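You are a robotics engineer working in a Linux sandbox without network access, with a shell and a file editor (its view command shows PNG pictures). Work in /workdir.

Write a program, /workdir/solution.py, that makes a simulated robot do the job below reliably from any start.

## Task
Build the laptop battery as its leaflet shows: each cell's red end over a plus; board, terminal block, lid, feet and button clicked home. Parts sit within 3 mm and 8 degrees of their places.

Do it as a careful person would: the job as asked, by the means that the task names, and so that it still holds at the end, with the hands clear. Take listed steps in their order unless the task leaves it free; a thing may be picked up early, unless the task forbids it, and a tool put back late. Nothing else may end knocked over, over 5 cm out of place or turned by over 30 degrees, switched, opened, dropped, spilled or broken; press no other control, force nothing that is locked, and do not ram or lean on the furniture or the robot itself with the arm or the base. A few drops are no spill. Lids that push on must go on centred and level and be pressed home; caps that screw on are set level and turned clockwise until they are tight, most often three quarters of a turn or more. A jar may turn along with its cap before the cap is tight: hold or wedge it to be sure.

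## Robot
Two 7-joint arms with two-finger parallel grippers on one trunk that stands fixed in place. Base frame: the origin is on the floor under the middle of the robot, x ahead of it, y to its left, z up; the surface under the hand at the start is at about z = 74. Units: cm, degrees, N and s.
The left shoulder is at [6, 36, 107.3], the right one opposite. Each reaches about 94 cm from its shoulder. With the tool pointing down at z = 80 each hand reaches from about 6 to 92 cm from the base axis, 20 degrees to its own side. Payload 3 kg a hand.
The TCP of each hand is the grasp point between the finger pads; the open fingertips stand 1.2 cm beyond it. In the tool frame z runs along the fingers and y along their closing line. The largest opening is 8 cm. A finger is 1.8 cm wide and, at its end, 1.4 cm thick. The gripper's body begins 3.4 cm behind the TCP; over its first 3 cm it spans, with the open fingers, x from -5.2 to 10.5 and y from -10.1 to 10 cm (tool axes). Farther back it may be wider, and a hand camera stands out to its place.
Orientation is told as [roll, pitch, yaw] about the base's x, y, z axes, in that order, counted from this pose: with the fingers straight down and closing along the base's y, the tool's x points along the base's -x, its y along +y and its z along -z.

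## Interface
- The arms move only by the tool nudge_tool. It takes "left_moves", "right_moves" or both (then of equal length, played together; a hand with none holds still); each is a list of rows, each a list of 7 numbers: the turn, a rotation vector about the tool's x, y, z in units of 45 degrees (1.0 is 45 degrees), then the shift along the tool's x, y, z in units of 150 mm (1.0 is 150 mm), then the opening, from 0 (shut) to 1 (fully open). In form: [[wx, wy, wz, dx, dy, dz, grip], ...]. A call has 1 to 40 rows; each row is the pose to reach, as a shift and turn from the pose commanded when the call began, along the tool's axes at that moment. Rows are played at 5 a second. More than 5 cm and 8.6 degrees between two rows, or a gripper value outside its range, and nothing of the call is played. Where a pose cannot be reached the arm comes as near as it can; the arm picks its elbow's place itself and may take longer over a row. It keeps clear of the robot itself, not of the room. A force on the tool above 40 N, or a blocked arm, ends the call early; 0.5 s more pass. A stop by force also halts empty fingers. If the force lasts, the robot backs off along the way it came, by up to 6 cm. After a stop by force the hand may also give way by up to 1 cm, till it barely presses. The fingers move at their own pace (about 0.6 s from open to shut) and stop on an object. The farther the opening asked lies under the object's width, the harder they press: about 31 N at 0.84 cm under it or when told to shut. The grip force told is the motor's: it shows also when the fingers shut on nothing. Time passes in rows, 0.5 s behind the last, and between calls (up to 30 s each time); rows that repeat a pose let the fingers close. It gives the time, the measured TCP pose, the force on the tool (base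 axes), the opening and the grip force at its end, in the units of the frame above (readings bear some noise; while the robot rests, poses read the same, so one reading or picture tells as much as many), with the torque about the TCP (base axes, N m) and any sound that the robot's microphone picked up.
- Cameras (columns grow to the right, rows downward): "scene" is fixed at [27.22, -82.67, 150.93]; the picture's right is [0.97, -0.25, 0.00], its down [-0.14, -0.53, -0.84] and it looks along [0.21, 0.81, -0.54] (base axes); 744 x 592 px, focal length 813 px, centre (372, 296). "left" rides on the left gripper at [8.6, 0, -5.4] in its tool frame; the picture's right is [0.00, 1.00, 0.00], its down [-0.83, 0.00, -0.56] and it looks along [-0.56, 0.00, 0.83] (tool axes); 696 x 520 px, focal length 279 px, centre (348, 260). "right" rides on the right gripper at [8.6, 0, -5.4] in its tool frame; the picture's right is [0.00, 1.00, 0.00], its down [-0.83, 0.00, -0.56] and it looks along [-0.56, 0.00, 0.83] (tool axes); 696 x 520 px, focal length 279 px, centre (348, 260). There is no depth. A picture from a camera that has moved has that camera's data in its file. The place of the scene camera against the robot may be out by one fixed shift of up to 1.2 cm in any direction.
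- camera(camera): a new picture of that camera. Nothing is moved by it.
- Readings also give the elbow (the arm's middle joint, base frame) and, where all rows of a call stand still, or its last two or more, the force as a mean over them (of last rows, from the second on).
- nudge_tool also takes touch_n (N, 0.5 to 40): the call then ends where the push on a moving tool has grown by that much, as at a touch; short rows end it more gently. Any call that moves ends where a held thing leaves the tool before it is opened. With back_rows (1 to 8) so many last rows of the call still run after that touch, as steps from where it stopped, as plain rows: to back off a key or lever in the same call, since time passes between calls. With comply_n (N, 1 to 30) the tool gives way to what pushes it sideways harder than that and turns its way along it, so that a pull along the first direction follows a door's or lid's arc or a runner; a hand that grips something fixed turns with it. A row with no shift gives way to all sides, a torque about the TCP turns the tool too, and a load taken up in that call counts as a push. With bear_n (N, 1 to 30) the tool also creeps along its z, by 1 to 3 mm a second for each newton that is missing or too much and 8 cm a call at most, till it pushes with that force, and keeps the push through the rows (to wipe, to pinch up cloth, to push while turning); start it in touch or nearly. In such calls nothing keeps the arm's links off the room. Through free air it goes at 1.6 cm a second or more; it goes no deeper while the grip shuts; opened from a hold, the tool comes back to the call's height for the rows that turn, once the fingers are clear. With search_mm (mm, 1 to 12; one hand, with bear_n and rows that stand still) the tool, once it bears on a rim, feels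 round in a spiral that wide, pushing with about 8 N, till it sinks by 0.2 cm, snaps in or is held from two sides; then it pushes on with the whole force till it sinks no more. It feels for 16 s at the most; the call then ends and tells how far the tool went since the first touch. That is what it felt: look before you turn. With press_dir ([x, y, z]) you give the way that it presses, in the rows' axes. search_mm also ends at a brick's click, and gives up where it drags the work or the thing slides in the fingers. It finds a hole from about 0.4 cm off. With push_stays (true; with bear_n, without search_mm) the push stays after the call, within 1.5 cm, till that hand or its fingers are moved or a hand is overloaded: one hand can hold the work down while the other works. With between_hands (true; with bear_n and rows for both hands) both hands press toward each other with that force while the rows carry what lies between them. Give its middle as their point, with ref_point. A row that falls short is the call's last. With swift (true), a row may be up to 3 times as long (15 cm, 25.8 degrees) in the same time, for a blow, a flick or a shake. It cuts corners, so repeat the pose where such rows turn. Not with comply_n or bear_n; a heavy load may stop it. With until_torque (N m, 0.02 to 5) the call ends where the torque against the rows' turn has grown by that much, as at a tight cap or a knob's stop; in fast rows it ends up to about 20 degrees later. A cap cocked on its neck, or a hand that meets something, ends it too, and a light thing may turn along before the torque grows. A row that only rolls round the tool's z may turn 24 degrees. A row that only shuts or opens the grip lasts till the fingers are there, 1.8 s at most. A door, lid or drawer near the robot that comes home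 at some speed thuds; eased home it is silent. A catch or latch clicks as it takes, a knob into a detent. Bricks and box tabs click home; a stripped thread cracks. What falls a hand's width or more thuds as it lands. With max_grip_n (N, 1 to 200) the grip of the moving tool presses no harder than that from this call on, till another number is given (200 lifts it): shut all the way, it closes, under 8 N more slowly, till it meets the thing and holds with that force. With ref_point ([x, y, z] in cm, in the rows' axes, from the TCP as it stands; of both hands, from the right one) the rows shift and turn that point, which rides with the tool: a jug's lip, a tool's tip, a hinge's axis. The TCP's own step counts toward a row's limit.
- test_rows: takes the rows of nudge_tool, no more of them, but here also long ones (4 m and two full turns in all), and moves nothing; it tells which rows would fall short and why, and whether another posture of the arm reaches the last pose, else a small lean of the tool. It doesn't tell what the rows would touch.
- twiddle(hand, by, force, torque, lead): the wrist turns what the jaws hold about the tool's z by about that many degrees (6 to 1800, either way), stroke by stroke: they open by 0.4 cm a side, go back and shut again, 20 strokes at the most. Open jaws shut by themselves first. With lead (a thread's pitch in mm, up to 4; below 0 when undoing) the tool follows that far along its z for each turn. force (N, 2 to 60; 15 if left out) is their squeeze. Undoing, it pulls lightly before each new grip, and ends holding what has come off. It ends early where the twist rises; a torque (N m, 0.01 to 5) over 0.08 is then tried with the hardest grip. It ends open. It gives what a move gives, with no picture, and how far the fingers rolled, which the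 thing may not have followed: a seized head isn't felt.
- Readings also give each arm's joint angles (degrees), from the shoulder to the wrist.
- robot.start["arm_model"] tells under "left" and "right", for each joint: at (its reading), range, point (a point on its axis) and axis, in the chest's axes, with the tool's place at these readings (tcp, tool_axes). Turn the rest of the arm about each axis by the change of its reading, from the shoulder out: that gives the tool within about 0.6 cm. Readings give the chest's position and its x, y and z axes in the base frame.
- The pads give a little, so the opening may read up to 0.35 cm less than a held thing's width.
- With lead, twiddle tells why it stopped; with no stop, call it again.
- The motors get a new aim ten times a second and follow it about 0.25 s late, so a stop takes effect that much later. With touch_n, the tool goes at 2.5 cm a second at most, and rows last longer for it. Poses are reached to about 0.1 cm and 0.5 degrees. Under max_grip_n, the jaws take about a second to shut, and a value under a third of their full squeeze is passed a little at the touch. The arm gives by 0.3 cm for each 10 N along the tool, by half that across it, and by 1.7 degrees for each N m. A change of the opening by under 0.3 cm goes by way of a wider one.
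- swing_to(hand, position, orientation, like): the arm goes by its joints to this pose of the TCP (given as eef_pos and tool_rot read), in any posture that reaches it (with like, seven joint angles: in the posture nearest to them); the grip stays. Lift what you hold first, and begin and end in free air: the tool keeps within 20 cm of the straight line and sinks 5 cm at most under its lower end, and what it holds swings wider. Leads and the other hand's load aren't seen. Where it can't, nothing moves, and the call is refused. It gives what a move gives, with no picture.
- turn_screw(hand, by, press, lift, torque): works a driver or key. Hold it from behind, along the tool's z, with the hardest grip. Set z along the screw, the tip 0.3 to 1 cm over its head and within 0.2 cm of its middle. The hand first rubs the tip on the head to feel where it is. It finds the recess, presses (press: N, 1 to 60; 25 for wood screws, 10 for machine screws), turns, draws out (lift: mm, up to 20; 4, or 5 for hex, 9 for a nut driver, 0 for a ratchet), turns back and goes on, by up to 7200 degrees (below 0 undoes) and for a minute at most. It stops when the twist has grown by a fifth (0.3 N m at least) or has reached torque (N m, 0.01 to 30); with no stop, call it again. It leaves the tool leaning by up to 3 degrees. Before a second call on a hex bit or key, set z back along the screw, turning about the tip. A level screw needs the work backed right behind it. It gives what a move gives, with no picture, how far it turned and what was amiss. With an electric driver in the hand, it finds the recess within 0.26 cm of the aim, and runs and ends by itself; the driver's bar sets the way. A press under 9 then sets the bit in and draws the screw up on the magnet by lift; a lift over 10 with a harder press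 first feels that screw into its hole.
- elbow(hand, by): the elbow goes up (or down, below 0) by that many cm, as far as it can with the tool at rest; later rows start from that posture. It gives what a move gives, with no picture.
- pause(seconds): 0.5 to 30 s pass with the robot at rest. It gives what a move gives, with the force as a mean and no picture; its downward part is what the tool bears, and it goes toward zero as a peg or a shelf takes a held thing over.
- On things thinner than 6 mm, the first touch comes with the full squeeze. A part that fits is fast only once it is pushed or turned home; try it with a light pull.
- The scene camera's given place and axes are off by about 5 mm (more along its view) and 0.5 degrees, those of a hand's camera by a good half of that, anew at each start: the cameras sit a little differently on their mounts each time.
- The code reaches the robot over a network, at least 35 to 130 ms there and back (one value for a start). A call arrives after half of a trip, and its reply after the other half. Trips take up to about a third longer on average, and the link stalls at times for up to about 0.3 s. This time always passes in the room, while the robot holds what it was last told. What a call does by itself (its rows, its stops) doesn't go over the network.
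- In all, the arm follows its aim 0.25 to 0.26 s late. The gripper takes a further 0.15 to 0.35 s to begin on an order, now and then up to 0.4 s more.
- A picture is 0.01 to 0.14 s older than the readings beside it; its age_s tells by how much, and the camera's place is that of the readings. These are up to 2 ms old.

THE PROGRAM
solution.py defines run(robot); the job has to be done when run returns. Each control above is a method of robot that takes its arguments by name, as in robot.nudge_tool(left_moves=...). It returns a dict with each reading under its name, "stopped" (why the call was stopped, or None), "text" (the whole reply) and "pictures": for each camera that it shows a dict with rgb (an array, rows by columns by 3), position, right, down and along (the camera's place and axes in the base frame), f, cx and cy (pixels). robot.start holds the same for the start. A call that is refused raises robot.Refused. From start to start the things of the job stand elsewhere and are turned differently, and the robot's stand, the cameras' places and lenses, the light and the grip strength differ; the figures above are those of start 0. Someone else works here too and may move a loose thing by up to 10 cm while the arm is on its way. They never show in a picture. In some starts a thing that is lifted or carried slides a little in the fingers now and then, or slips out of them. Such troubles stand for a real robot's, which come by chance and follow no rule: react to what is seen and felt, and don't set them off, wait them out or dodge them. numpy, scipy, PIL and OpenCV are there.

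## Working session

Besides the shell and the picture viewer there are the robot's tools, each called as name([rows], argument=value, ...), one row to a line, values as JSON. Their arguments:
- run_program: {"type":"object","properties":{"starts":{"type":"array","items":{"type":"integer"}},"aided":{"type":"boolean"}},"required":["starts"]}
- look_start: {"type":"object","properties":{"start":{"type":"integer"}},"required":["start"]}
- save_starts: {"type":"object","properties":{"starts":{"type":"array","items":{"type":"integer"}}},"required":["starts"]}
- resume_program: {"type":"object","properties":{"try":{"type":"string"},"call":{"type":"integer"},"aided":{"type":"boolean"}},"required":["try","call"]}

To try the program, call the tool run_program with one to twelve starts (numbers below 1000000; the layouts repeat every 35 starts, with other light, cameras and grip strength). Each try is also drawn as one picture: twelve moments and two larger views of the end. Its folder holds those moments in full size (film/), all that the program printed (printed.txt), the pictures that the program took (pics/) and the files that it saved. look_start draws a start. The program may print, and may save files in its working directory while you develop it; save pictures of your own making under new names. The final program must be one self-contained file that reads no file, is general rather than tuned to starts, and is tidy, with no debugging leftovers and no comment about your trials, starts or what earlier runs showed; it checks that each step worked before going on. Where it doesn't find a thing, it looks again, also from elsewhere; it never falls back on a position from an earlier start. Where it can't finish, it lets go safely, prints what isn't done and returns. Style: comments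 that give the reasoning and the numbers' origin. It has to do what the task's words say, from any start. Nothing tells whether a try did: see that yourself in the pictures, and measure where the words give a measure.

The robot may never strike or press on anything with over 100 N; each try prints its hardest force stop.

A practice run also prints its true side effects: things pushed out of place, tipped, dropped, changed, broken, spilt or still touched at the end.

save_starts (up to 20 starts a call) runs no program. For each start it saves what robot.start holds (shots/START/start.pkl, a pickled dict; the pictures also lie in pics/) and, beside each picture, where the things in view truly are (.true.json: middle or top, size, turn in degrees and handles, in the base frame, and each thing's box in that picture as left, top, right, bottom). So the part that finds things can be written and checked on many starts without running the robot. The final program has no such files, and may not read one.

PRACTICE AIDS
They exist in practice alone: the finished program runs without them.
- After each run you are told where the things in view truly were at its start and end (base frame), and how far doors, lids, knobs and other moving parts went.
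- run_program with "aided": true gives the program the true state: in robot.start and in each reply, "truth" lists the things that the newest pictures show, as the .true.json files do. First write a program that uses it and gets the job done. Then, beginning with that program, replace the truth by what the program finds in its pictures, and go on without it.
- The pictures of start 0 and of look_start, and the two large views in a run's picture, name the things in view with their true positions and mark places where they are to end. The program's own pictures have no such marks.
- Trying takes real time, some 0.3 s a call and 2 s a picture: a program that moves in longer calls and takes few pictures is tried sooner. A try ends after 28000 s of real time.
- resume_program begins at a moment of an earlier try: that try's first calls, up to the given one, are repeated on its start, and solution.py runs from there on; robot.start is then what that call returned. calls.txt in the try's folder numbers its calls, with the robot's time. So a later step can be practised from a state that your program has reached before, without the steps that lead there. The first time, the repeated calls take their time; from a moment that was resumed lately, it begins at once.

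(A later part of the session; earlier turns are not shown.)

```bash
cd /workdir && sed -n 94,170p runs/050_start17/log.txt | cut -c1-270; echo ------; sed -n 118,135p runs/050_start10/log.txt | cut -c1-270
```

```text
INJECT
  . 78 t135  [49.31, 40.95, 80.27] [-0.7, 0.0, -6.9] F [-0.2, 0.3, -1.2] w 0.41 q [-29, 16, 19, 148, -16, 17, -2] e 42   | plate [0.  0.1 1.4] tilt 1
  . 79 t136  [49.31, 40.96, 80.27] [-0.7, 0.0, -6.9] F [-0.5, 0.6, -0.4] w 1.5 q [-29, 16, 19, 148, -16, 17, -2] e 42   
  . 80 t138  [49.31, 40.96, 80.27] [-0.7, 0.0, -6.9] F [0.1, -0.5, -0.1] w 0.01 q [-29, 16, 19, 148, -16, 17, -2] e 42   
PRINT Looking again, as dropped.
  . 81 t139  [49.24, 40.99, 82.35] [-0.7, 0.0, -6.9] F [-0.7, 0.5, -0.1] w 0.01 q [-31, 12, 22, 149, -12, 20, -5] e 41   
  . 82 t140  [60.82, 40.15, 86.48] [-0.1, 25.0, -7.2] F [0.0, 0.4, -0.4] w 7.97 q [-23, 32, 22, 106, -16, 71, 0] e 42   
  . 83 pic 24
  . 84 t142  [53.52, 45.2, 87.99] [-0.1, 11.9, -7.3] F [1.0, -0.2, 0.0] w 7.97 q [-33, 13, 22, 132, -12, 48, -9] e 41   
  . 85 pic 25
  . 86 t144  [53.58, 34.89, 87.97] [-0.1, 12.0, -7.3] F [0.5, 0.6, 0.7] w 7.97 q [-25, 13, 27, 133, -9, 48, 1] e 39   
  . 87 pic 26
THERE lid False 2 0.3 [ 0.   -0.    0.01  0.03 -0.13  0.02] 0.86 0.93 True
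THERE cell False 1 0.3 [ 0.01 -0.01  0.01 -0.   -0.07 -0.04] 0.63 0.96 True
THERE board False 1 0.3 [ 0.   -0.04  0.   -0.03 -0.01 -0.22] 0.58 0.8 True
THERE contact plate False 2 0.3 [-0.04  0.01  0.01  0.21  0.09  0.26] 0.68 0.96 True
THERE contact plate True 3 0.3 [-0.01  0.07 -0.   -0.01  0.08  0.08] 0.82 0.93 True
  . 88 t153  [56.74, 49.35, 86.61] [-0.1, 12.0, -7.3] F [-0.7, -0.6, -0.3] w 7.97 q [-34, 21, 21, 123, -15, 49, -10] e 44   
  . 89 pic 27
  . 90 t155  [48.08, 42.06, 86.06] [-0.1, 11.9, -7.3] F [0.7, -0.4, 0.3] w 7.97 q [-33, 8, 25, 144, -10, 41, -7] e 39   
  . 91 pic 28
     truth contact plate [48.7 42.2 76.1] uvz [-6.65 -0.    2.1 ] yaw -180.0 tilt 90 tool [-2.64  0.23  9.62] held 
  . 92 t156  [55.14, 33.39, 86.44] [0.0, 12.1, -7.1] F [-0.7, 0.2, 0.4] w 7.97 q [-24, 18, 27, 130, -12, 47, 5] e 39   
  . 93 pic 29
  . 94 t158  [62.1, 40.75, 84.93] [0.2, 25.1, -7.2] F [0.1, 0.1, 0.0] w 7.97 q [-23, 36, 22, 102, -18, 71, 1] e 43   
  . 95 pic 30
EXAMINED contact plate [48.74 42.24 76.14] 0.74 [48.74 42.24 76.12] [0.09 0.99 0.1 ] 0.69
PLAN contact plate False 3.1 [48.69 42.13 77.35  5.92 -2.35  0.   -5.33] 1.86
  . 96 t164  [48.67, 42.17, 80.09] [6.3, -2.2, -5.5] F [0.1, 0.9, 0.0] w 2.27 q [-24, 16, 12, 149, -38, 14, 18] e 41   
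  . 97 pic 31
     truth contact plate [48.7 42.2 76.1] uvz [-6.65 -0.    2.1 ] yaw -180.0 tilt 90 tool [ 0.13 -0.41  3.97] held 
THERE contact plate False 1 0.3 [-0.06  0.07 -0.01 -0.15  0.13 -0.12] 0.58 0.9 True
  . 98 t165 {'touch_n': 8.0} [48.52, 42.0, 78.89] [6.0, -2.6, -5.4] F [-0.1, -0.1, -0.3] w 2.27 q [-22, 18, 9, 149, -41, 12, 21] e 41   
  . 99 t170 {'touch_n': 2.0} [48.66, 42.12, 77.3] [5.9, -2.6, -5.4] F [0.6, 0.7, 0.9] w 2.27 q [-20, 21, 6, 147, -44, 10, 24] e 42 in row 17 (left hand): the force on the tool changed by as much as was asked; the commanded   | plate [ 0.  -0.   1.2] tilt 90
  . 100 t171  [48.7, 42.06, 77.56] [5.9, -2.6, -5.5] F [-1.2, 0.1, 3.7] w 0.0 q [-20, 21, 7, 148, -44, 10, 23] e 42 in row 2 (left hand): the force on the tool passed its limit at 40 N (the readings are from   | plate [0.  0.4 1.5] tilt 88
  . 101 t173  [48.63, 41.97, 77.71] [5.9, -2.6, -5.4] F [0.5, 0.3, -0.5] w 0.0 q [-20, 20, 7, 148, -43, 10, 23] e 42   | plate [-0.   0.5  1.7] tilt 90
PRINT Looking again, as the fingers did not close on the contact plate.
  . 102 t174  [48.65, 42.07, 82.91] [5.9, -2.6, -5.4] F [-1.0, -0.8, 0.9] w 0.0 q [-28, 10, 16, 151, -29, 16, 11] e 41   
  . 103 t176  [60.19, 41.47, 86.54] [0.1, 24.9, -5.3] F [-1.1, -0.5, 0.2] w 7.95 q [-23, 31, 21, 107, -15, 70, 0] e 42   
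  . 104 pic 32
  . 105 t178  [52.89, 46.38, 87.88] [0.3, 12.0, -5.0] F [0.0, 0.2, 0.1] w 7.95 q [-32, 13, 21, 133, -11, 47, -8] e 41   
  . 106 pic 33
  . 107 t180  [52.66, 36.06, 87.99] [0.2, 12.0, -5.5] F [0.7, 0.2, -0.1] w 7.95 q [-25, 11, 25, 135, -8, 47, 1] e 38   
  . 108 pic 34
THERE lid False 1 0.3 [ 0.02 -0.02  0.01  0.03 -0.14  0.06] 0.87 0.94 True
THERE cell False 1 0.3 [ 0.   -0.01 -0.   -0.    0.    0.35] 0.72 0.96 True
THERE board False 1 0.3 [-0.01 -0.04  0.   -0.04 -0.05  0.06] 0.62 0.84 True
THERE contact plate False 2 0.3 [-0.03  0.02  0.02  0.06  0.02  0.28] 0.7 0.96 True
THERE contact plate True 3 0.3 [-0.07  0.05 -0.03 -0.02  0.46  0.11] 0.82 0.94 True
  . 109 t188  [56.5, 50.09, 86.14] [-0.4, 11.9, -5.3] F [-0.3, -0.3, -0.1] w 7.95 q [-34, 21, 20, 124, -14, 49, -10] e 44   
  . 110 pic 35
  . 111 t190  [48.13, 42.54, 86.32] [0.0, 12.1, -5.2] F [0.9, -0.2, -0.2] w 7.95 q [-32, 8, 24, 143, -9, 42, -6] e 39   
  . 112 pic 36
     truth contact plate [48.8 42.6 76.1] uvz [-7.05  0.1   2.1 ] yaw -180.0 tilt 90 tool [-2.79  0.12  9.85] held 
  . 113 t191  [55.58, 33.77, 86.64] [0.0, 12.2, -5.2] F [0.7, 0.3, -1.1] w 7.95 q [-23, 18, 26, 129, -11, 48, 6] e 40   
  . 114 pic 37
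  . 115 t193  [62.34, 41.6, 84.88] [0.0, 24.9, -5.2] F [0.3, -0.5, -0.6] w 7.95 q [-24, 36, 22, 101, -17, 71, 1] e 43   
  . 116 pic 38
EXAMINED contact plate [48.78 42.61 76.13] 0.74 [48.8  42.58 76.1 ] [0.07 0.99 0.09] 0.69
PLAN contact plate False 3.1 [  48.74   42.49   77.33   -5.06    2.81    0.   -184.22] 1.86
  . 117 t200  [52.61, 42.39, 81.2] [-3.5, 9.1, -134.7] F [-0.3, 0.0, -0.3] w 2.23 q [-45, 21, 33, 141, -54, 24, -99] e 45   
  . 118 t203  [48.73, 42.48, 79.7] [-5.0, 2.8, 175.7] F [-0.4, -0.1, -0.3] w 2.23 q [-57, 23, 40, 146, -60, 21, -147] e 48   
  . 119 pic 39
     truth contact plate [48.8 42.6 76.1] uvz [-7.05  0.1   2.1 ] yaw -180.0 tilt 90 tool [-0.12  0.19  3.6 ] held 
THERE contact plate False 1 0.3 [-0.06 -0.04  0.04  0.22  0.19  0.05] 0.63 0.95 True
  . 120 t204 {'touch_n': 8.0} [48.84, 42.51, 78.79] [-5.0, 2.7, 175.7] F [0.2, -1.0, -0.2] w 2.23 q [-55, 25, 38, 145, -62, 21, -145] e 49   
  . 121 t205  [48.82, 42.36, 78.79] [-5.0, 2.7, 175.2] F [0.7, -0.1, 0.2] w 2.23 q [-55, 25, 38, 145, -62, 21, -145] e 49   
  . 122 t209 {'touch_n': 2.0} [48.77, 42.52, 77.26] [-5.0, 2.7, 175.2] F [0.1, -0.7, 0.1] w 2.23 q [-53, 27, 35, 144, -67, 20, -142] e 50 in row 17 (left hand): the force on the tool changed by as much as was asked; the commanded   | plate [-0.   0.   1.2] tilt 90
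  . 123 t211  [48.76, 42.52, 77.26] [-5.0, 2.7, 175.2] F [0.2, -0.2, -1.2] w 1.81 q [-53, 27, 35, 144, -67, 20, -142] e 50   | plate [-0.   0.   1.2] tilt 90
  . 124 t212  [48.83, 42.53, 79.86] [-5.0, 2.7, 175.2] F [0.6, -0.3, 0.6] w 1.81 q [-57, 23, 40, 146, -59, 21, -148] e 48   | plate [-0.1  0.   1.2] tilt 90
  . 125 t216  [57.85, 18.95, 79.61] [-1.1, 0.1, -66.8] F [0.1, -0.8, -0.1] w 1.81 q [-14, 32, 30, 125, -30, 30, -28] e 37   | plate [-0.  -0.   1.2] tilt 93
  . 126 t218  [60.05, 12.39, 79.39] [0.2, 0.1, -34.1] F [0.1, 0.7, 0.3] w 1.81 q [1, 36, 22, 117, -24, 32, 6] e 32   | plate [-0.   0.   1.2] tilt 95
  . 127 t223 {'touch_n': 2.0} [59.96, 12.6, 77.57] [0.2, 0.2, -34.2] F [1.2, -0.5, -0.8] w 1.81 q [2, 38, 21, 116, -26, 31, 7] e 32   | plate [-0.   0.   1.2] tilt 95
  . 128 t227 {'touch_n': 2.0} [60.11, 12.41, 75.79] [0.2, 0.2, -33.8] F [0.3, 0.1, 0.3] w 1.81 q [3, 40, 19, 115, -26, 29, 8] e 32   | plate [-0.1  0.   1.2] tilt 95
  . 129 t228 {'touch_n': 2.0} [60.07, 12.33, 75.52] [0.2, 0.1, -33.7] F [0.4, 0.8, 0.9] w 1.81 q [3, 40, 19, 115, -27, 29, 8] e 32 in row 6 (left hand): the force on the tool changed by as much as was asked; the commanded p  | plate [-0.  -0.   1.2] tilt 95
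  . 130 t230  [60.07, 12.33, 75.53] [0.2, 0.1, -33.7] F [0.2, -0.2, -0.5] w 2.58 q [3, 40, 19, 115, -27, 29, 8] e 32   | plate [-0.  -0.   1.3] tilt 90
  . 131 t231  [60.11, 12.39, 79.35] [0.2, 0.1, -33.6] F [0.3, 1.0, -0.3] w 2.58 q [1, 36, 22, 116, -24, 32, 6] e 33   
------
  . 94 pic 29
  . 95 t155  [81.11, 33.19, 86.44] [0.2, 12.0, 53.8] F [-0.6, 0.3, -0.5] w 8.03 q [-4, 57, 6, 60, 4, 71, 52] e 37   
  . 96 pic 30
EXAMINED contact plate [68.72 28.06 76.08] 0.73 [68.74 28.07 76.09] [0.06 0.99 0.1 ] 0.69
PLAN contact plate False 3.1 [  68.73   27.96   77.33   -5.67   -0.29    0.   -183.69] 1.86
  . 97 t163  [74.02, 30.63, 82.69] [-2.8, 4.9, -79.7] F [-0.3, 0.9, -0.5] w 2.3 q [-14, 46, 24, 90, -27, 54, -59] e 40   
  . 98 t166  [68.68, 27.88, 79.85] [-5.6, -0.3, 176.1] F [-0.3, 0.2, -0.6] w 2.3 q [-28, 47, 39, 104, -48, 48, -146] e 44   
  . 99 pic 31
     truth contact plate [68.7 28.1 76. ] uvz [-7.54 -0.01  2.  ] yaw 168.0 tilt 90 tool [0.03 0.16 3.85] held 
THERE contact plate False 1 0.3 [-0.03 -0.02  0.01 -0.12  0.21 -0.22] 0.69 0.91 True
  . 100 t168 {'touch_n': 8.0} [68.74, 27.76, 78.79] [-5.6, -0.3, 176.1] F [0.5, -0.8, 0.3] w 2.3 q [-27, 48, 38, 104, -48, 47, -145] e 44   
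  . 101 t172 {'touch_n': 2.0} [68.68, 27.95, 77.27] [-5.6, -0.3, 176.1] F [1.2, -1.4, -0.2] w 2.3 q [-26, 50, 37, 103, -50, 46, -145] e 44 in row 17 (left hand): the force on the tool changed by as much as was asked; the commanded   | plate [ 0.  -0.   1.3] tilt 90
  . 102 t174  [68.72, 27.91, 77.48] [-5.6, -0.2, 176.7] F [-0.7, 0.1, 4.4] w 0.02 q [-26, 50, 37, 103, -49, 46, -144] e 44   | plate [ 0.  -0.7  1.6] tilt 90
PRINT Looking again, as the fingers did not close on the contact plate.
  . 103 t176  [68.72, 27.96, 82.7] [-5.6, -0.3, 176.6] F [0.9, 0.0, 0.0] w 0.02 q [-29, 44, 41, 105, -45, 49, -147] e 44   
  . 104 t177  [67.39, 28.36, 87.57] [-0.1, 12.0, 176.5] F [-0.1, 0.5, 0.7] w 7.95 q [-38, 34, 45, 118, -46, 32, -145] e 45   
  . 105 pic 32
     truth contact plate [68.7 28.8 76. ] uvz [-8.24 -0.01  2.  ] yaw 120.0 tilt 90 tool [-1.15 -0.5  11.58] held 
```

```bash
cd /workdir && cat dev/src/80_planner.py
```

```text
# ---------------------------------------------------------------------------
# Planning grips, ways and viewpoints
# ---------------------------------------------------------------------------


def both_ways(*amounts):
    """0, and each amount with either sign."""
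    return (0, *(sign * amount for amount in amounts for sign in (1, -1)))


HEADROOM = 1.1         # things are carried low, so that one that slips out does not fall far
PITCHES = (*both_ways(7, 13, 19, 25), -31, 33, 42, 51)  # beyond these the hand meets the table
WALL_PITCHES = (-34, 58)  # these reach a cell at the wall, if its ends are gripped only down to their middles
SHARES = both_ways(0.13, 0.25, 0.36, 0.45)  # of a thing's length, off its middle
GAPES = ((1.4, 0.0), (0.8, 0.4), (0.4, 1.5))  # opening beyond the thing's width, and its cost
SLOT_LEAN = 8          # a slot's play lets the board in with this lean, which keeps the camera off the stand
TIPPING = 16           # the board falls off its edge from a lean of 6 degrees on
ELBOW_ROOM = 13.8      # the elbow stands out 12.6 from its middle, whose place is foreseen within 0.7
WRIST_ROOM = 7.5       # the wrist stands out 6 from its middle
SWIVELS = (-20, -45, -65, -80, 0, 25)  # of the upper arm; first those that take the elbow off the wall
INLAND = 17.0          # this far from the table's near edge, the stand lies between a cell and the edge
# Whether to stay low, the room to keep, and the length of a row. At speed the arm cuts corners.
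CARRYING = ((True, 1.8, 1.4), (True, 0.3, 1.4), (False, 0.3, 1.4))
EMPTY_HANDED = ((False, 1.8, 4.0), (False, 0.3, 1.5))
# Stops of a detour: share of the way to the table's middle, share of the lean kept, and rise.
LOW_DETOURS = ((), [(0.3, 1, 0)], [(0.6, 1, 0)], [(1, 1, 0)], [(1, 0, 0)], [(0.3, 1, 0), (1, 0, 0)])
HIGH_DETOURS = ((), [(0.3, 1, 0)], [(0, 1, 6)], [(0.6, 0.5, 0)], [(1, 0, 0)],
                [(0.3, 1, 0), (1, 0, 0)], [(0, 1, 9), (1, 0, 0)])


@dataclass(eq=False)
class Grip:
    """One way to get hold of a part; the farther from a plain grip from above, the higher its cost."""
    tool: np.ndarray       # the tool's pose in the part's frame
    closing: tuple = None  # the part's direction that ends up along the closing line, if it is pinched
    middle: tuple = None   # a point of the part that ends up midway between the pads
    width: float = 0.0     # of the part between the pads
    opening: float = 0.0   # of the fingers on the way down
    spare: float = 0.0     # by how much it may be shallower
    cost: float = 0.0
    exact: bool = False    # whether it is good enough to build the part in

    def pinched(self, pose):
        """The part's pose in the tool's frame once the jaws have centred it and turned it into line."""
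        in_line = turn(*swing(pose[:3, :3] @ self.closing, (0, 1, 0))) @ pose
        return shift(y=-carry(in_line, self.middle)[1]) @ in_line

    @cached_property
    def holding(self):
        """The tool's pose in the part's frame after that."""
        return inv(self.pinched(inv(self.tool)))


@dataclass
class Plan:
    """One move of one part."""
    part: Part
    grip: Grip
    cost: float
    goal: np.ndarray       # the part's pose when it is let go
    seat: Seat = None      # without one, it is only set down to be gripped anew


@dataclass
class Route:
    joints: np.ndarray     # the posture to start in
    way: list              # the poses to pass
    step: float            # the length of a row


def lowest(solids):
    return min(middle[2, 3] - abs(middle[2, :3]) @ half for middle, half in solids)


def load_of(tool, held):
    return [(tool @ held.pose, held.kind.half)] if held else []


def underside(tool, load):
    return lowest([*finger_boxes(tool, FULL_OPENING), *body_boxes(tool), *load])


def uprightness(kind, pose):
    """1 if it stands as it is built in, 0 if it lies on a side, -1 if it is upside down."""
    return max((pose @ twin)[2, 2] for twin in kind.twins)


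@cache
def biting(pitch, depth):
    """The tool whose pads reach this deep below the origin, with the part below it centred there."""
    pads = carry(tool_pose((0, 0, 0), 0, pitch), PAD)
    rise = -pads[:, 2].min() - depth
    return tool_pose((-pads[pads[:, 2] + rise < 0, 0].mean(), 0, rise), 0, pitch)


def pinches(kind, posture):
    """Ways to pinch, from above, a thing of this kind that rests in this posture."""
    disc = kind.axis is not None and abs(posture[2, kind.axis]) > 0.5
    upright = uprightness(kind, posture) > 0.5
    for yaw in range(0, 360, 15 if disc else 90):
        frame = turn(z=yaw)
        length, width, height = (2 * kind.extent(posture, axis) for axis in frame[:3, :3].T)
        closing = np.argmax(abs(frame[:3, 1] @ posture[:3, :3]))
        if width > FULL_OPENING - 1:
            continue
        proper = closing in kind.pinch and upright
        # Pads that end above the middle of a round thing would squeeze it out.
        least = height / 2 + 0.15 if kind.axis not in (None, closing) and not disc else min(0.28, height / 2)
        pitches, shares, skews, rolls = PITCHES, SHARES, (0,), (0,)
        if disc:
            shares = both_ways(0.25)
        elif closing == kind.axis:
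            pitches += WALL_PITCHES
            shares, skews = both_ways(0.18, 0.34, 0.46), both_ways(5, 10, 15, 19)
        elif kind is CELL:  # it turns into line most easily, and the pads can meet it anywhere around
            skews, rolls = both_ways(12, 25, 32, 38, 44, 50), both_ways(8, 15, 20)
        elif length > 1.9 * width < 4:
            # Closing fingers turn a slim thing into line, so they need not start in line with it.
            skews = both_ways(12, 25, 38)
        for pitch, share, skew, roll in itertools.product(pitches, shares, skews, rolls):
            depth = max(kind.bite + 0.005 * abs(pitch) + (0 if proper else 0.2), least)
            depth = min(depth, height - max(0.04, 0.075 * height))  # the tips stay just off the table
            if pitch in WALL_PITCHES:
                depth = 0.55 * height
            tool = (frame @ turn(x=roll) @ shift(share * length, 0, height / 2) @ turn(z=skew)
                    @ biting(pitch, round(depth, 2)))
            cost = (abs(pitch) / 12 + 6 * abs(share) + abs(skew) * (1 + abs(share)) / 6 + abs(roll) / 6
                    + (kind.pinch.index(closing) if proper and not disc else 0))
            exact = (proper and not skew and not roll and abs(pitch) <= 25
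                     and abs(share) <= (0.25 if length > 4 else 0))
            angle = np.radians(abs(skew))
            opening = (width + 2 * FINGER_HALF * np.sin(angle)) / np.cos(angle)
            across = (inv(posture) @ frame @ turn(x=roll))[:3, 1]
            spare = max(depth - least, 0)
            yield Grip(inv(posture) @ tool, across, (0, 0, 0), width, opening, spare, cost, exact)


def socket_grips():
    """Near the leaflet the wide hand has no room across the lid, but it can hold the button's socket."""
    for yaw in (90, -90):
        tool = tool_pose(np.add(SOCKET_AT, (TIP - 0.05) * UP), yaw)  # the fingertips rest on the lid
        yield Grip(tool, tool[:3, 1], SOCKET_AT, SOCKET_LENGTH, SOCKET_LENGTH, 0.0, 5.0, True)


@cache
def grip_table(kind, face):
    grips = [*pinches(kind, inv(QUARTER_TURNS[face])), *(socket_grips() if kind is LID else ())]
    return sorted(grips, key=lambda grip: (grip.cost, round(grip.width, 1)))


@cache
def rightings(kind, face):
    """Grips that stand the thing more upright, with the postures in which it is let go and settles."""
    posture, found = inv(QUARTER_TURNS[face]), []
    for grip, side in itertools.product(grip_table(kind, face), (-1, 1)):
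        settled = levelled(posture @ turn(*grip.closing * side * 90))
        if uprightness(kind, settled) < uprightness(kind, posture) + 0.5:
            continue
        # Over the table the hand can barely tip by 90 degrees. The thing falls the rest of the way,
        # safely so from a quarter of the lean at which it would topple back.
        lack = np.degrees(np.arctan2(kind.extent(posture), kind.extent(settled))) / 4
        # The board goes into a slot, whose rim then lies 0.3 above its foot and the table 0.85 below.
        angles, rim, table = ([90 - SLOT_LEAN], 0.3, -0.85) if kind is BOARD else ([90, 90 - lack], 0, 0)
        for angle in angles:
            held = posture @ turn(*grip.closing * side * angle)
            tool = shift(z=kind.extent(held)) @ held @ grip.holding
            if lowest(body_boxes(tool)) > table + 0.11 and lowest(finger_boxes(tool, grip.width)) > rim + 0.03:
                firm = replace(grip, spare=max(grip.spare - 0.2, 0))  # held by less, it turns in the fingers
                found.append((firm, held, settled))
                break
    return found


def needs_righting(part):
    return uprightness(part.kind, levelled(part.pose)) < 0.5


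def tipping_axis(part):
    """The edge on which the board stands, as it does only in a slot or by chance; else zeros."""
    return np.cross((1, 0, 0), QUARTER_TURNS[face_up(part.pose)][:3, 2]).round() * (part.kind is BOARD)


class Planner:
    """Finds grips and ways that have room on the bench as it is known now. It moves nothing."""

    def __init__(self, arm, bench):
        self.arm, self.bench = arm, bench
        self.shunned = []          # poses of the tool that have led to trouble
        # A place from where any turn of the hand is free: before the tray, at an easy reach.
        self.hub = carry(bench.frame, (0, -6, 17))
        outward = (self.hub - arm.shoulder) * [1, 1, 0]
        self.hub += unit(outward) * (np.clip(norm(outward), 46, 60) - norm(outward))

    def body(self, tool):
        return body_boxes(tool) + [self.arm.wrist_box(tool)]

    def clearance(self, tool, opening, load=()):
        """How far the hand and its load are from the wall and the leaflet."""
        return gaps([*self.body(tool), *finger_boxes(tool, opening), *load], self.bench.tall).min()

    def airy(self, tool, opening, load=(), margin=0.3):
        """Whether the pose is in reach and clear of them; the margin covers how well they are mapped."""
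        return self.arm.reaches(tool) and self.clearance(tool, opening, load) > margin

    def body_fits(self, tool, opening, things):
        """Whether the hand's body has room here, at least 3 cm or 12 degrees from any shunned pose."""
        if any(norm(difference(tool, other) / (3, 3, 3, 12, 12, 12)) < 1 for other in self.shunned):
            return False
        return self.airy(tool, opening) and gaps(self.body(tool), [self.bench.table, *things]).min() > 0.1

    def fingers_fit(self, tool, opening, things):
        """Whether the fingers have room here, also if they stand 0.15 cm farther out."""
        fingers = finger_boxes(tool, opening)
        return (lowest(fingers) > self.bench.frame[2, 3] - 0.03
                and gaps(fingers + finger_boxes(tool, opening + 0.3), things).min() > 0.02)

    def clears_tray(self, kind, tool, width):
        """Whether closing fingers pass over the tray's thin walls; to reach a cell they must brush one."""
        return gaps(finger_boxes(tool, width), self.bench.shell).min() > (-0.12 if kind is CELL else 0.05)

    def straddles(self, tool, grip):
        """Whether the open fingers stand beside a wall of the tray, which they would catch 0.2 cm deeper."""
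        shut, opened = (gaps(finger_boxes(shift(z=-0.2) @ tool, opening), self.bench.shell).min()
                        for opening in (grip.width, grip.opening))
        return shut < min(0, opened - 0.03)

    def hover(self, tool, load=(), extra=0.0):
        """The pose right above this one from which the hand and its load can travel."""
        return shift(z=max(0.0, self.bench.top() + HEADROOM + extra - underside(tool, load))) @ tool

    def effort(self, start, goal):
        """A small cost for turning the wrist, and more near its stops, where the elbow swings out."""
        turning = self.arm.coordinates(start)[6] - self.arm.coordinates(goal)[6]
        return abs(turning) / 360 + ramp(abs(self.arm.twist(goal)), 115, 150)

    def with_room(self, part, grip, things):
        """The grip as deep and as wide open as there is room for, or None."""
        # A part that is propped up a little can also be gripped as if it lay level.
        level = levelled(part.pose)
        for frame in (part.pose, level)[:1 + (3 < norm(difference(level, part.pose)[3:]) < 25)]:
            tool = frame @ grip.tool
            if not (self.body_fits(tool, grip.opening + 0.4, [part.solid, *things])
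                    and self.airy(shift(z=4) @ tool, grip.opening)):
                continue
            lifts = np.linspace(0, grip.spare, 2 + int(grip.spare / 0.2))
            for lift, (extra, cost) in itertools.product(lifts, GAPES):
                lifted, opening = shift(z=lift) @ tool, min(grip.opening + extra, FULL_OPENING)
                if (self.fingers_fit(lifted, opening, things + self.bench.tall)
                        and self.clears_tray(part.kind, lifted, grip.opening)):
                    return replace(grip, tool=inv(part.pose) @ lifted, opening=opening,
                                   cost=grip.cost + cost + 8 * lift)
        return None

    def drop_at(self, seat, tool):
        """How far above its seat the part stays when the fingers come down on the rim."""
        rim = {TRAY: TRAY_RIM, LID: LID_TOP}[seat.host] - (1.0 if seat.kind is LID else 0.0)
        tips = lowest(finger_boxes(tool, 2 * seat.kind.extent(self.bench.seat_pose(seat), tool[:3, 1])))
        return max(0.0, self.bench.hosts[seat.host][2, 3] + rim + 0.06 - tips)

    def seat_fits(self, seat, tool, width, things):
        """Whether the hand, holding the part like this, gets it far enough into its seat."""
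        drop = self.drop_at(seat, tool)
        tool = shift(z=drop) @ tool
        neighbours = [other.solid for other in self.bench.built.values() if other.kind is not LID]
        return (drop < seat.fall and self.body_fits(tool, width + 0.5, things)
                and gaps(finger_boxes(tool, width), [self.bench.table, *neighbours]).min() > -0.15)

    def to_seat(self, part, seat, things):
        """The best plan that takes the part straight to its seat, or None."""
        best = None
        goals = [self.bench.seat_pose(seat) @ twin for twin in part.kind.twins]
        for grip in grip_table(part.kind, face_up(part.pose)):
            if best and grip.cost >= best.cost:
                break
            from_above = [goal for goal in goals if grip.exact and (goal @ grip.tool)[2, 2] < -0.7]
            grip = from_above and self.with_room(part, grip, things)
            for goal in from_above if grip else ():
                start, tool = part.pose @ grip.tool, goal @ grip.tool
                cost = grip.cost + self.effort(self.arm.aim, start) + self.effort(start, tool)
                if not (best and cost >= best.cost) and self.seat_fits(seat, tool, grip.width, things):
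                    best = Plan(part, grip, cost, goal, seat)
        return best

    def free_spots(self, part, things):
        """Frames on the bare table, roomy and in easy reach; first the best, and those that turn it least."""
        bench = self.bench
        spans = (bench.left + 20, bench.right), (bench.near + 7, 20)  # where the hand is free to turn
        spots = plane_grid(bench.frame, *spans, 1.5).reshape(-1, 3)
        room = gaps([(shift(*spot + 0.3 * UP), np.zeros(3)) for spot in spots],
                    [bench.under_leaflet, *things]).min(1) - min(max(part.kind.half), 3.5)
        reach = norm((spots - self.arm.shoulder)[:, :2], axis=1)
        # Room counts up to the 4 cm that an open finger needs; the arm is freest 54 cm from its shoulder.
        worth = np.minimum(room, 4) - norm(spots - part.place, axis=1) / 30 - ramp(abs(reach - 54), 12, 26) * 4
        worth += np.minimum(bench.from_edge(spots), INLAND) / 4
        chosen = []
        for index in np.argsort(-worth):
            if room[index] > 0 and len(chosen) < 10 and all(norm(spots[index] - spot) > 4 for spot in chosen):
                chosen.append(spots[index])
        yaw = yaw_of(part.pose @ QUARTER_TURNS[face_up(part.pose)])
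        return [shift(*spot) @ turn(z=yaw + change)
                for spot in chosen for change in sorted(range(-150, 181, 30), key=abs)]

    def slot_spots(self, board):
        """Frames halfway down the stand's slots; the leaning board's middle lies 0.1 beside its foot."""
        facing = turn(z=-yaw_of(inv(QUARTER_TURNS[face_up(board.pose)]) @ turn(y=-90)))
        return [slot @ side @ shift(0.1, 0, -0.55) @ facing for slot in self.bench.slots for side in HALF_TURNS]

    def rest_fits(self, part, tool, width, things):
        """Whether the hand can let the part go here; if a fingertip touches first, the part falls a little."""
        return ((self.bench.slotted(part) or gaps([part.solid], things).min() > 0.5)
                and self.body_fits(tool, width + 1, things)
                and self.fingers_fit(shift(z=0.3) @ tool, width + 0.4, things))

    def promising(self, part, seat, things):
        """Whether the job can go on once the part rests like this."""
        if part.kind is not seat.kind:
            return True
        if needs_righting(part) and part.kind is not BOARD:
            ways = rightings(part.kind, face_up(part.pose))
            return any(self.with_room(part, grip, things) for grip, *_ in ways)
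        return bool(self.to_seat(part, seat, things) or self.stood_up(part, seat, things))

    def to_table(self, part, seat, things, ways, spots):
        """The first plan that sets the part down, in one of these ways and spots, so that the job can go on."""
        kind, hopeless = part.kind, set()
        ways = ((self.with_room(part, grip, things), postures) for grip, *postures in ways)
        for grip, postures in itertools.islice((way for way in ways if way[0]), 30):
            options = [[spot @ shift(z=kind.extent(one)) @ one for one in postures] for spot in spots]
            options.sort(key=lambda option: self.arm.strained(option[0] @ grip.holding))
            for goal, settled in options:
                if (settled.tobytes() not in hopeless
                        and self.rest_fits(Part(kind, goal), goal @ grip.holding, grip.width, things)):
                    if self.promising(Part(kind, settled), seat, things):
                        return Plan(part, grip, grip.cost, goal)
                    hopeless.add(settled.tobytes())
        return None

    def stood_up(self, part, seat, things):
        """A plan that sets a fallen part down more upright."""
        if not needs_righting(part) or tipping_axis(part).any():
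            return None
        spots = self.slot_spots(part) if part.kind is BOARD else self.free_spots(part, things)
        return self.to_table(part, seat, things, rightings(part.kind, face_up(part.pose)), spots)

    def set_aside(self, part, seat, things):
        """A plan that sets the part down where it can be gripped better, as it lies or tipped to fall flat."""
        face = face_up(part.pose)
        postures = [inv(QUARTER_TURNS[face]) @ turn(*angle * tipping_axis(part)) for angle in (TIPPING, 90)]
        ways = [(grip, *postures) for grip in grip_table(part.kind, face)]
        return self.to_table(part, seat, things, ways, self.free_spots(part, things))

    def freed(self, part, seat, _things):
        """A plan that sets aside another part, which leaves the hand no room at this one."""
        bench = self.bench
        others = [other for other in bench.loose if other is not part and not bench.slotted(other)]
        fixed = bench.things(but=[part, *others])
        grips = grip_table(part.kind, face_up(part.pose))
        grips = itertools.islice((grip for grip in grips if self.with_room(part, grip, fixed)), 20)
        blocking = [other for grip in grips for other in others
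                    if not self.with_room(part, grip, [other.solid, *fixed])]
        plans = (self.set_aside(other, seat, bench.things(but=[other])) for other in dict.fromkeys(blocking))
        return next(filter(None, plans), None)

    def drawn_out(self, part, _seat, things):
        """A plan that draws the part over the table, under the shut fingertips, to where it can be gripped."""
        kind, face = part.kind, face_up(part.pose)
        if kind.axis is not None:
            return None  # a cell would roll away, and a rubber foot does not slide
        top = shift(*part.place + kind.extent(levelled(part.pose)) * UP)
        tools = [top @ turn(z=yaw) @ biting(pitch, 0.01)
                 for pitch in (0, 25, -25, 42) for yaw in sorted(range(-180, 180, 30), key=abs)]
        for distance, yaw in itertools.product((6, 10, 3, 14, 1.5), range(0, 360, 15)):
            way = [shift(*carry(turn(z=yaw), (along, 0, 0))) for along in np.linspace(0, distance, 8)]
            moved = Part(kind, way[-1] @ part.pose)
            room = gaps([(step @ part.pose, kind.half) for step in way], things + self.bench.tall).min(1)
            if (room.min() < min(room[0], 0) - 0.15 or not self.bench.on_table(corners(moved.solid)).all()
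                    or not any(self.with_room(moved, grip, things) for grip in grip_table(kind, face)[:200])):
                continue
            for tool in tools:
                if all(self.body_fits(step @ tool, 0, things)
                       and self.fingers_fit(shift(z=0.1) @ step @ tool, 0, things)
                       for step in (shift(z=4), *way)):
                    return Plan(part, Grip(inv(part.pose) @ tool), distance, moved.pose)
        return None

    def ways(self, start, goal, held):
        """(poses to pass, step) for ways on which the hand and its load are free, the safest first.

        A part is carried slowly, and if it can be, low and far from the table's near edge:
        a cell that slips out can roll for 20 cm and more.
        """
        def detour(tool, low, share, lean, rise):
            c = self.arm.coordinates(tool)
            along, _, height = carry(inv(bench.frame), c[:3])
            middle = carry(bench.frame, (np.clip(along, -12, 12), -4, height)) if low else self.hub
            tool = self.arm.untwisted(c[:3] + share * (middle - c[:3]) + rise * UP, lean * c[3:6], c[6])
            return self.hover(tool, load_of(tool, held))

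        def inland(tool):
            return bench.from_edge(place_of(tool)) > min(INLAND, *(
                bench.from_edge(place_of(end)) + norm(place_of(tool - end)) / 2 - 1 for end in ends))

        def passable(tool, margin):
            # The ends may be tight, so the margin grows with the distance from them.
            away = min(norm(difference(end, tool) * [1, 1, 1, 0.1, 0.1, 0.1]) for end in ends)
            load = load_of(tool, held)
            return away < 0.5 or (self.airy(tool, self.arm.opening, load, margin * min(away / 10, 1))
                                  and underside(tool, load) > top + HEADROOM / 3)

        bench, top, ends = self.bench, self.bench.top(), (start, goal)
        for low, margin, step in CARRYING if held else EMPTY_HANDED:
            detours = LOW_DETOURS if low else HIGH_DETOURS
            for out, back in sorted(itertools.product(range(len(detours)), repeat=2), key=sum):
                way = [start, *(detour(start, low, *stop) for stop in detours[out]),
                       *(detour(goal, low, *stop) for stop in detours[back][::-1]), goal]
                if all((not low or inland(tool)) and passable(tool, margin) for tool in self.arm.path(way)):
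                    yield way, step

    def wall_room(self, joints):
        """How much farther from the wall the elbow and the wrist are than they have to be."""
        _, hinges, _ = self.arm.chain(joints)
        elbow, wrist = carry(inv(self.bench.frame), hinges[3:5])[:, 0] - self.bench.left
        return min(elbow - ELBOW_ROOM, wrist - WRIST_ROOM)

    def followable(self, joints, way):
        """Whether the arm follows this way with its joints in range and its links off the wall."""
        def room(joints):
            low, high = self.arm.ranges.T
            # The shoulder flips over past a swivel of 100 degrees, a wrist that is bent back past a roll of 80.
            unflipped = min(100 - abs(joints[2]), max(80 - abs(joints[4]), joints[5] + 4))
            angle = min(*(joints - low), *(high - joints), unflipped)
            return min(self.wall_room(joints), (angle - 4) / 20)

        least = min(room(joints) - 0.3, 0.0)
        for tool in self.arm.path(way):
            joints = self.arm.towards(joints, tool)
            if room(joints) < least:
                return False
        return True

    def route(self, start, postures, goal, landing, held):
        """A route, from one of these postures, to a goal from which the hand can go on to land."""
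        for way, step in itertools.islice(self.ways(start, goal, held), 6):
            for joints in postures:
                if self.followable(joints, [*way, landing]):
                    return Route(joints, way[1:], step)
        return None

    def viewpoints(self, place, offset, yaws):
        """Free poses from which the camera sees this place, as nearly from this offset as can be."""
        inward = unit((self.hub - place - offset) * [1, 1, 0])
        for aside, yaw, pitch in itertools.product(range(0, 30, 3), yaws, (12, 0, 25)):
            tool = tool_pose((0, 0, 0), yaw, pitch)
            tool = shift(*place + offset + aside * inward - carry(tool, CAMERA_AT)) @ tool
            ahead = carry(inv(tool), place) - CAMERA_AT
            # The camera is tipped towards the fingers, so it sees best on that side.
            in_view = -0.05 < -ahead[0] / ahead[2] < 1.0 and abs(ahead[1]) < 0.8 * ahead[2]
            if in_view and self.airy(tool, FULL_OPENING, margin=2.0):
                yield tool
```

```bash
cd /workdir && ./mkfinal && cp solution.py dev/final_051.py && rm -rf dev/src_051 && cp -r dev/src dev/src_051 && wc -l solution.py && grep -n "dbg\|truth\|open(\|INJ" solution.py; python -c "import ast;ast.parse(open('solution.py').read())"; python -m pyflakes solution.py 2>/dev/null
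```

```text
2401 solution.py
```

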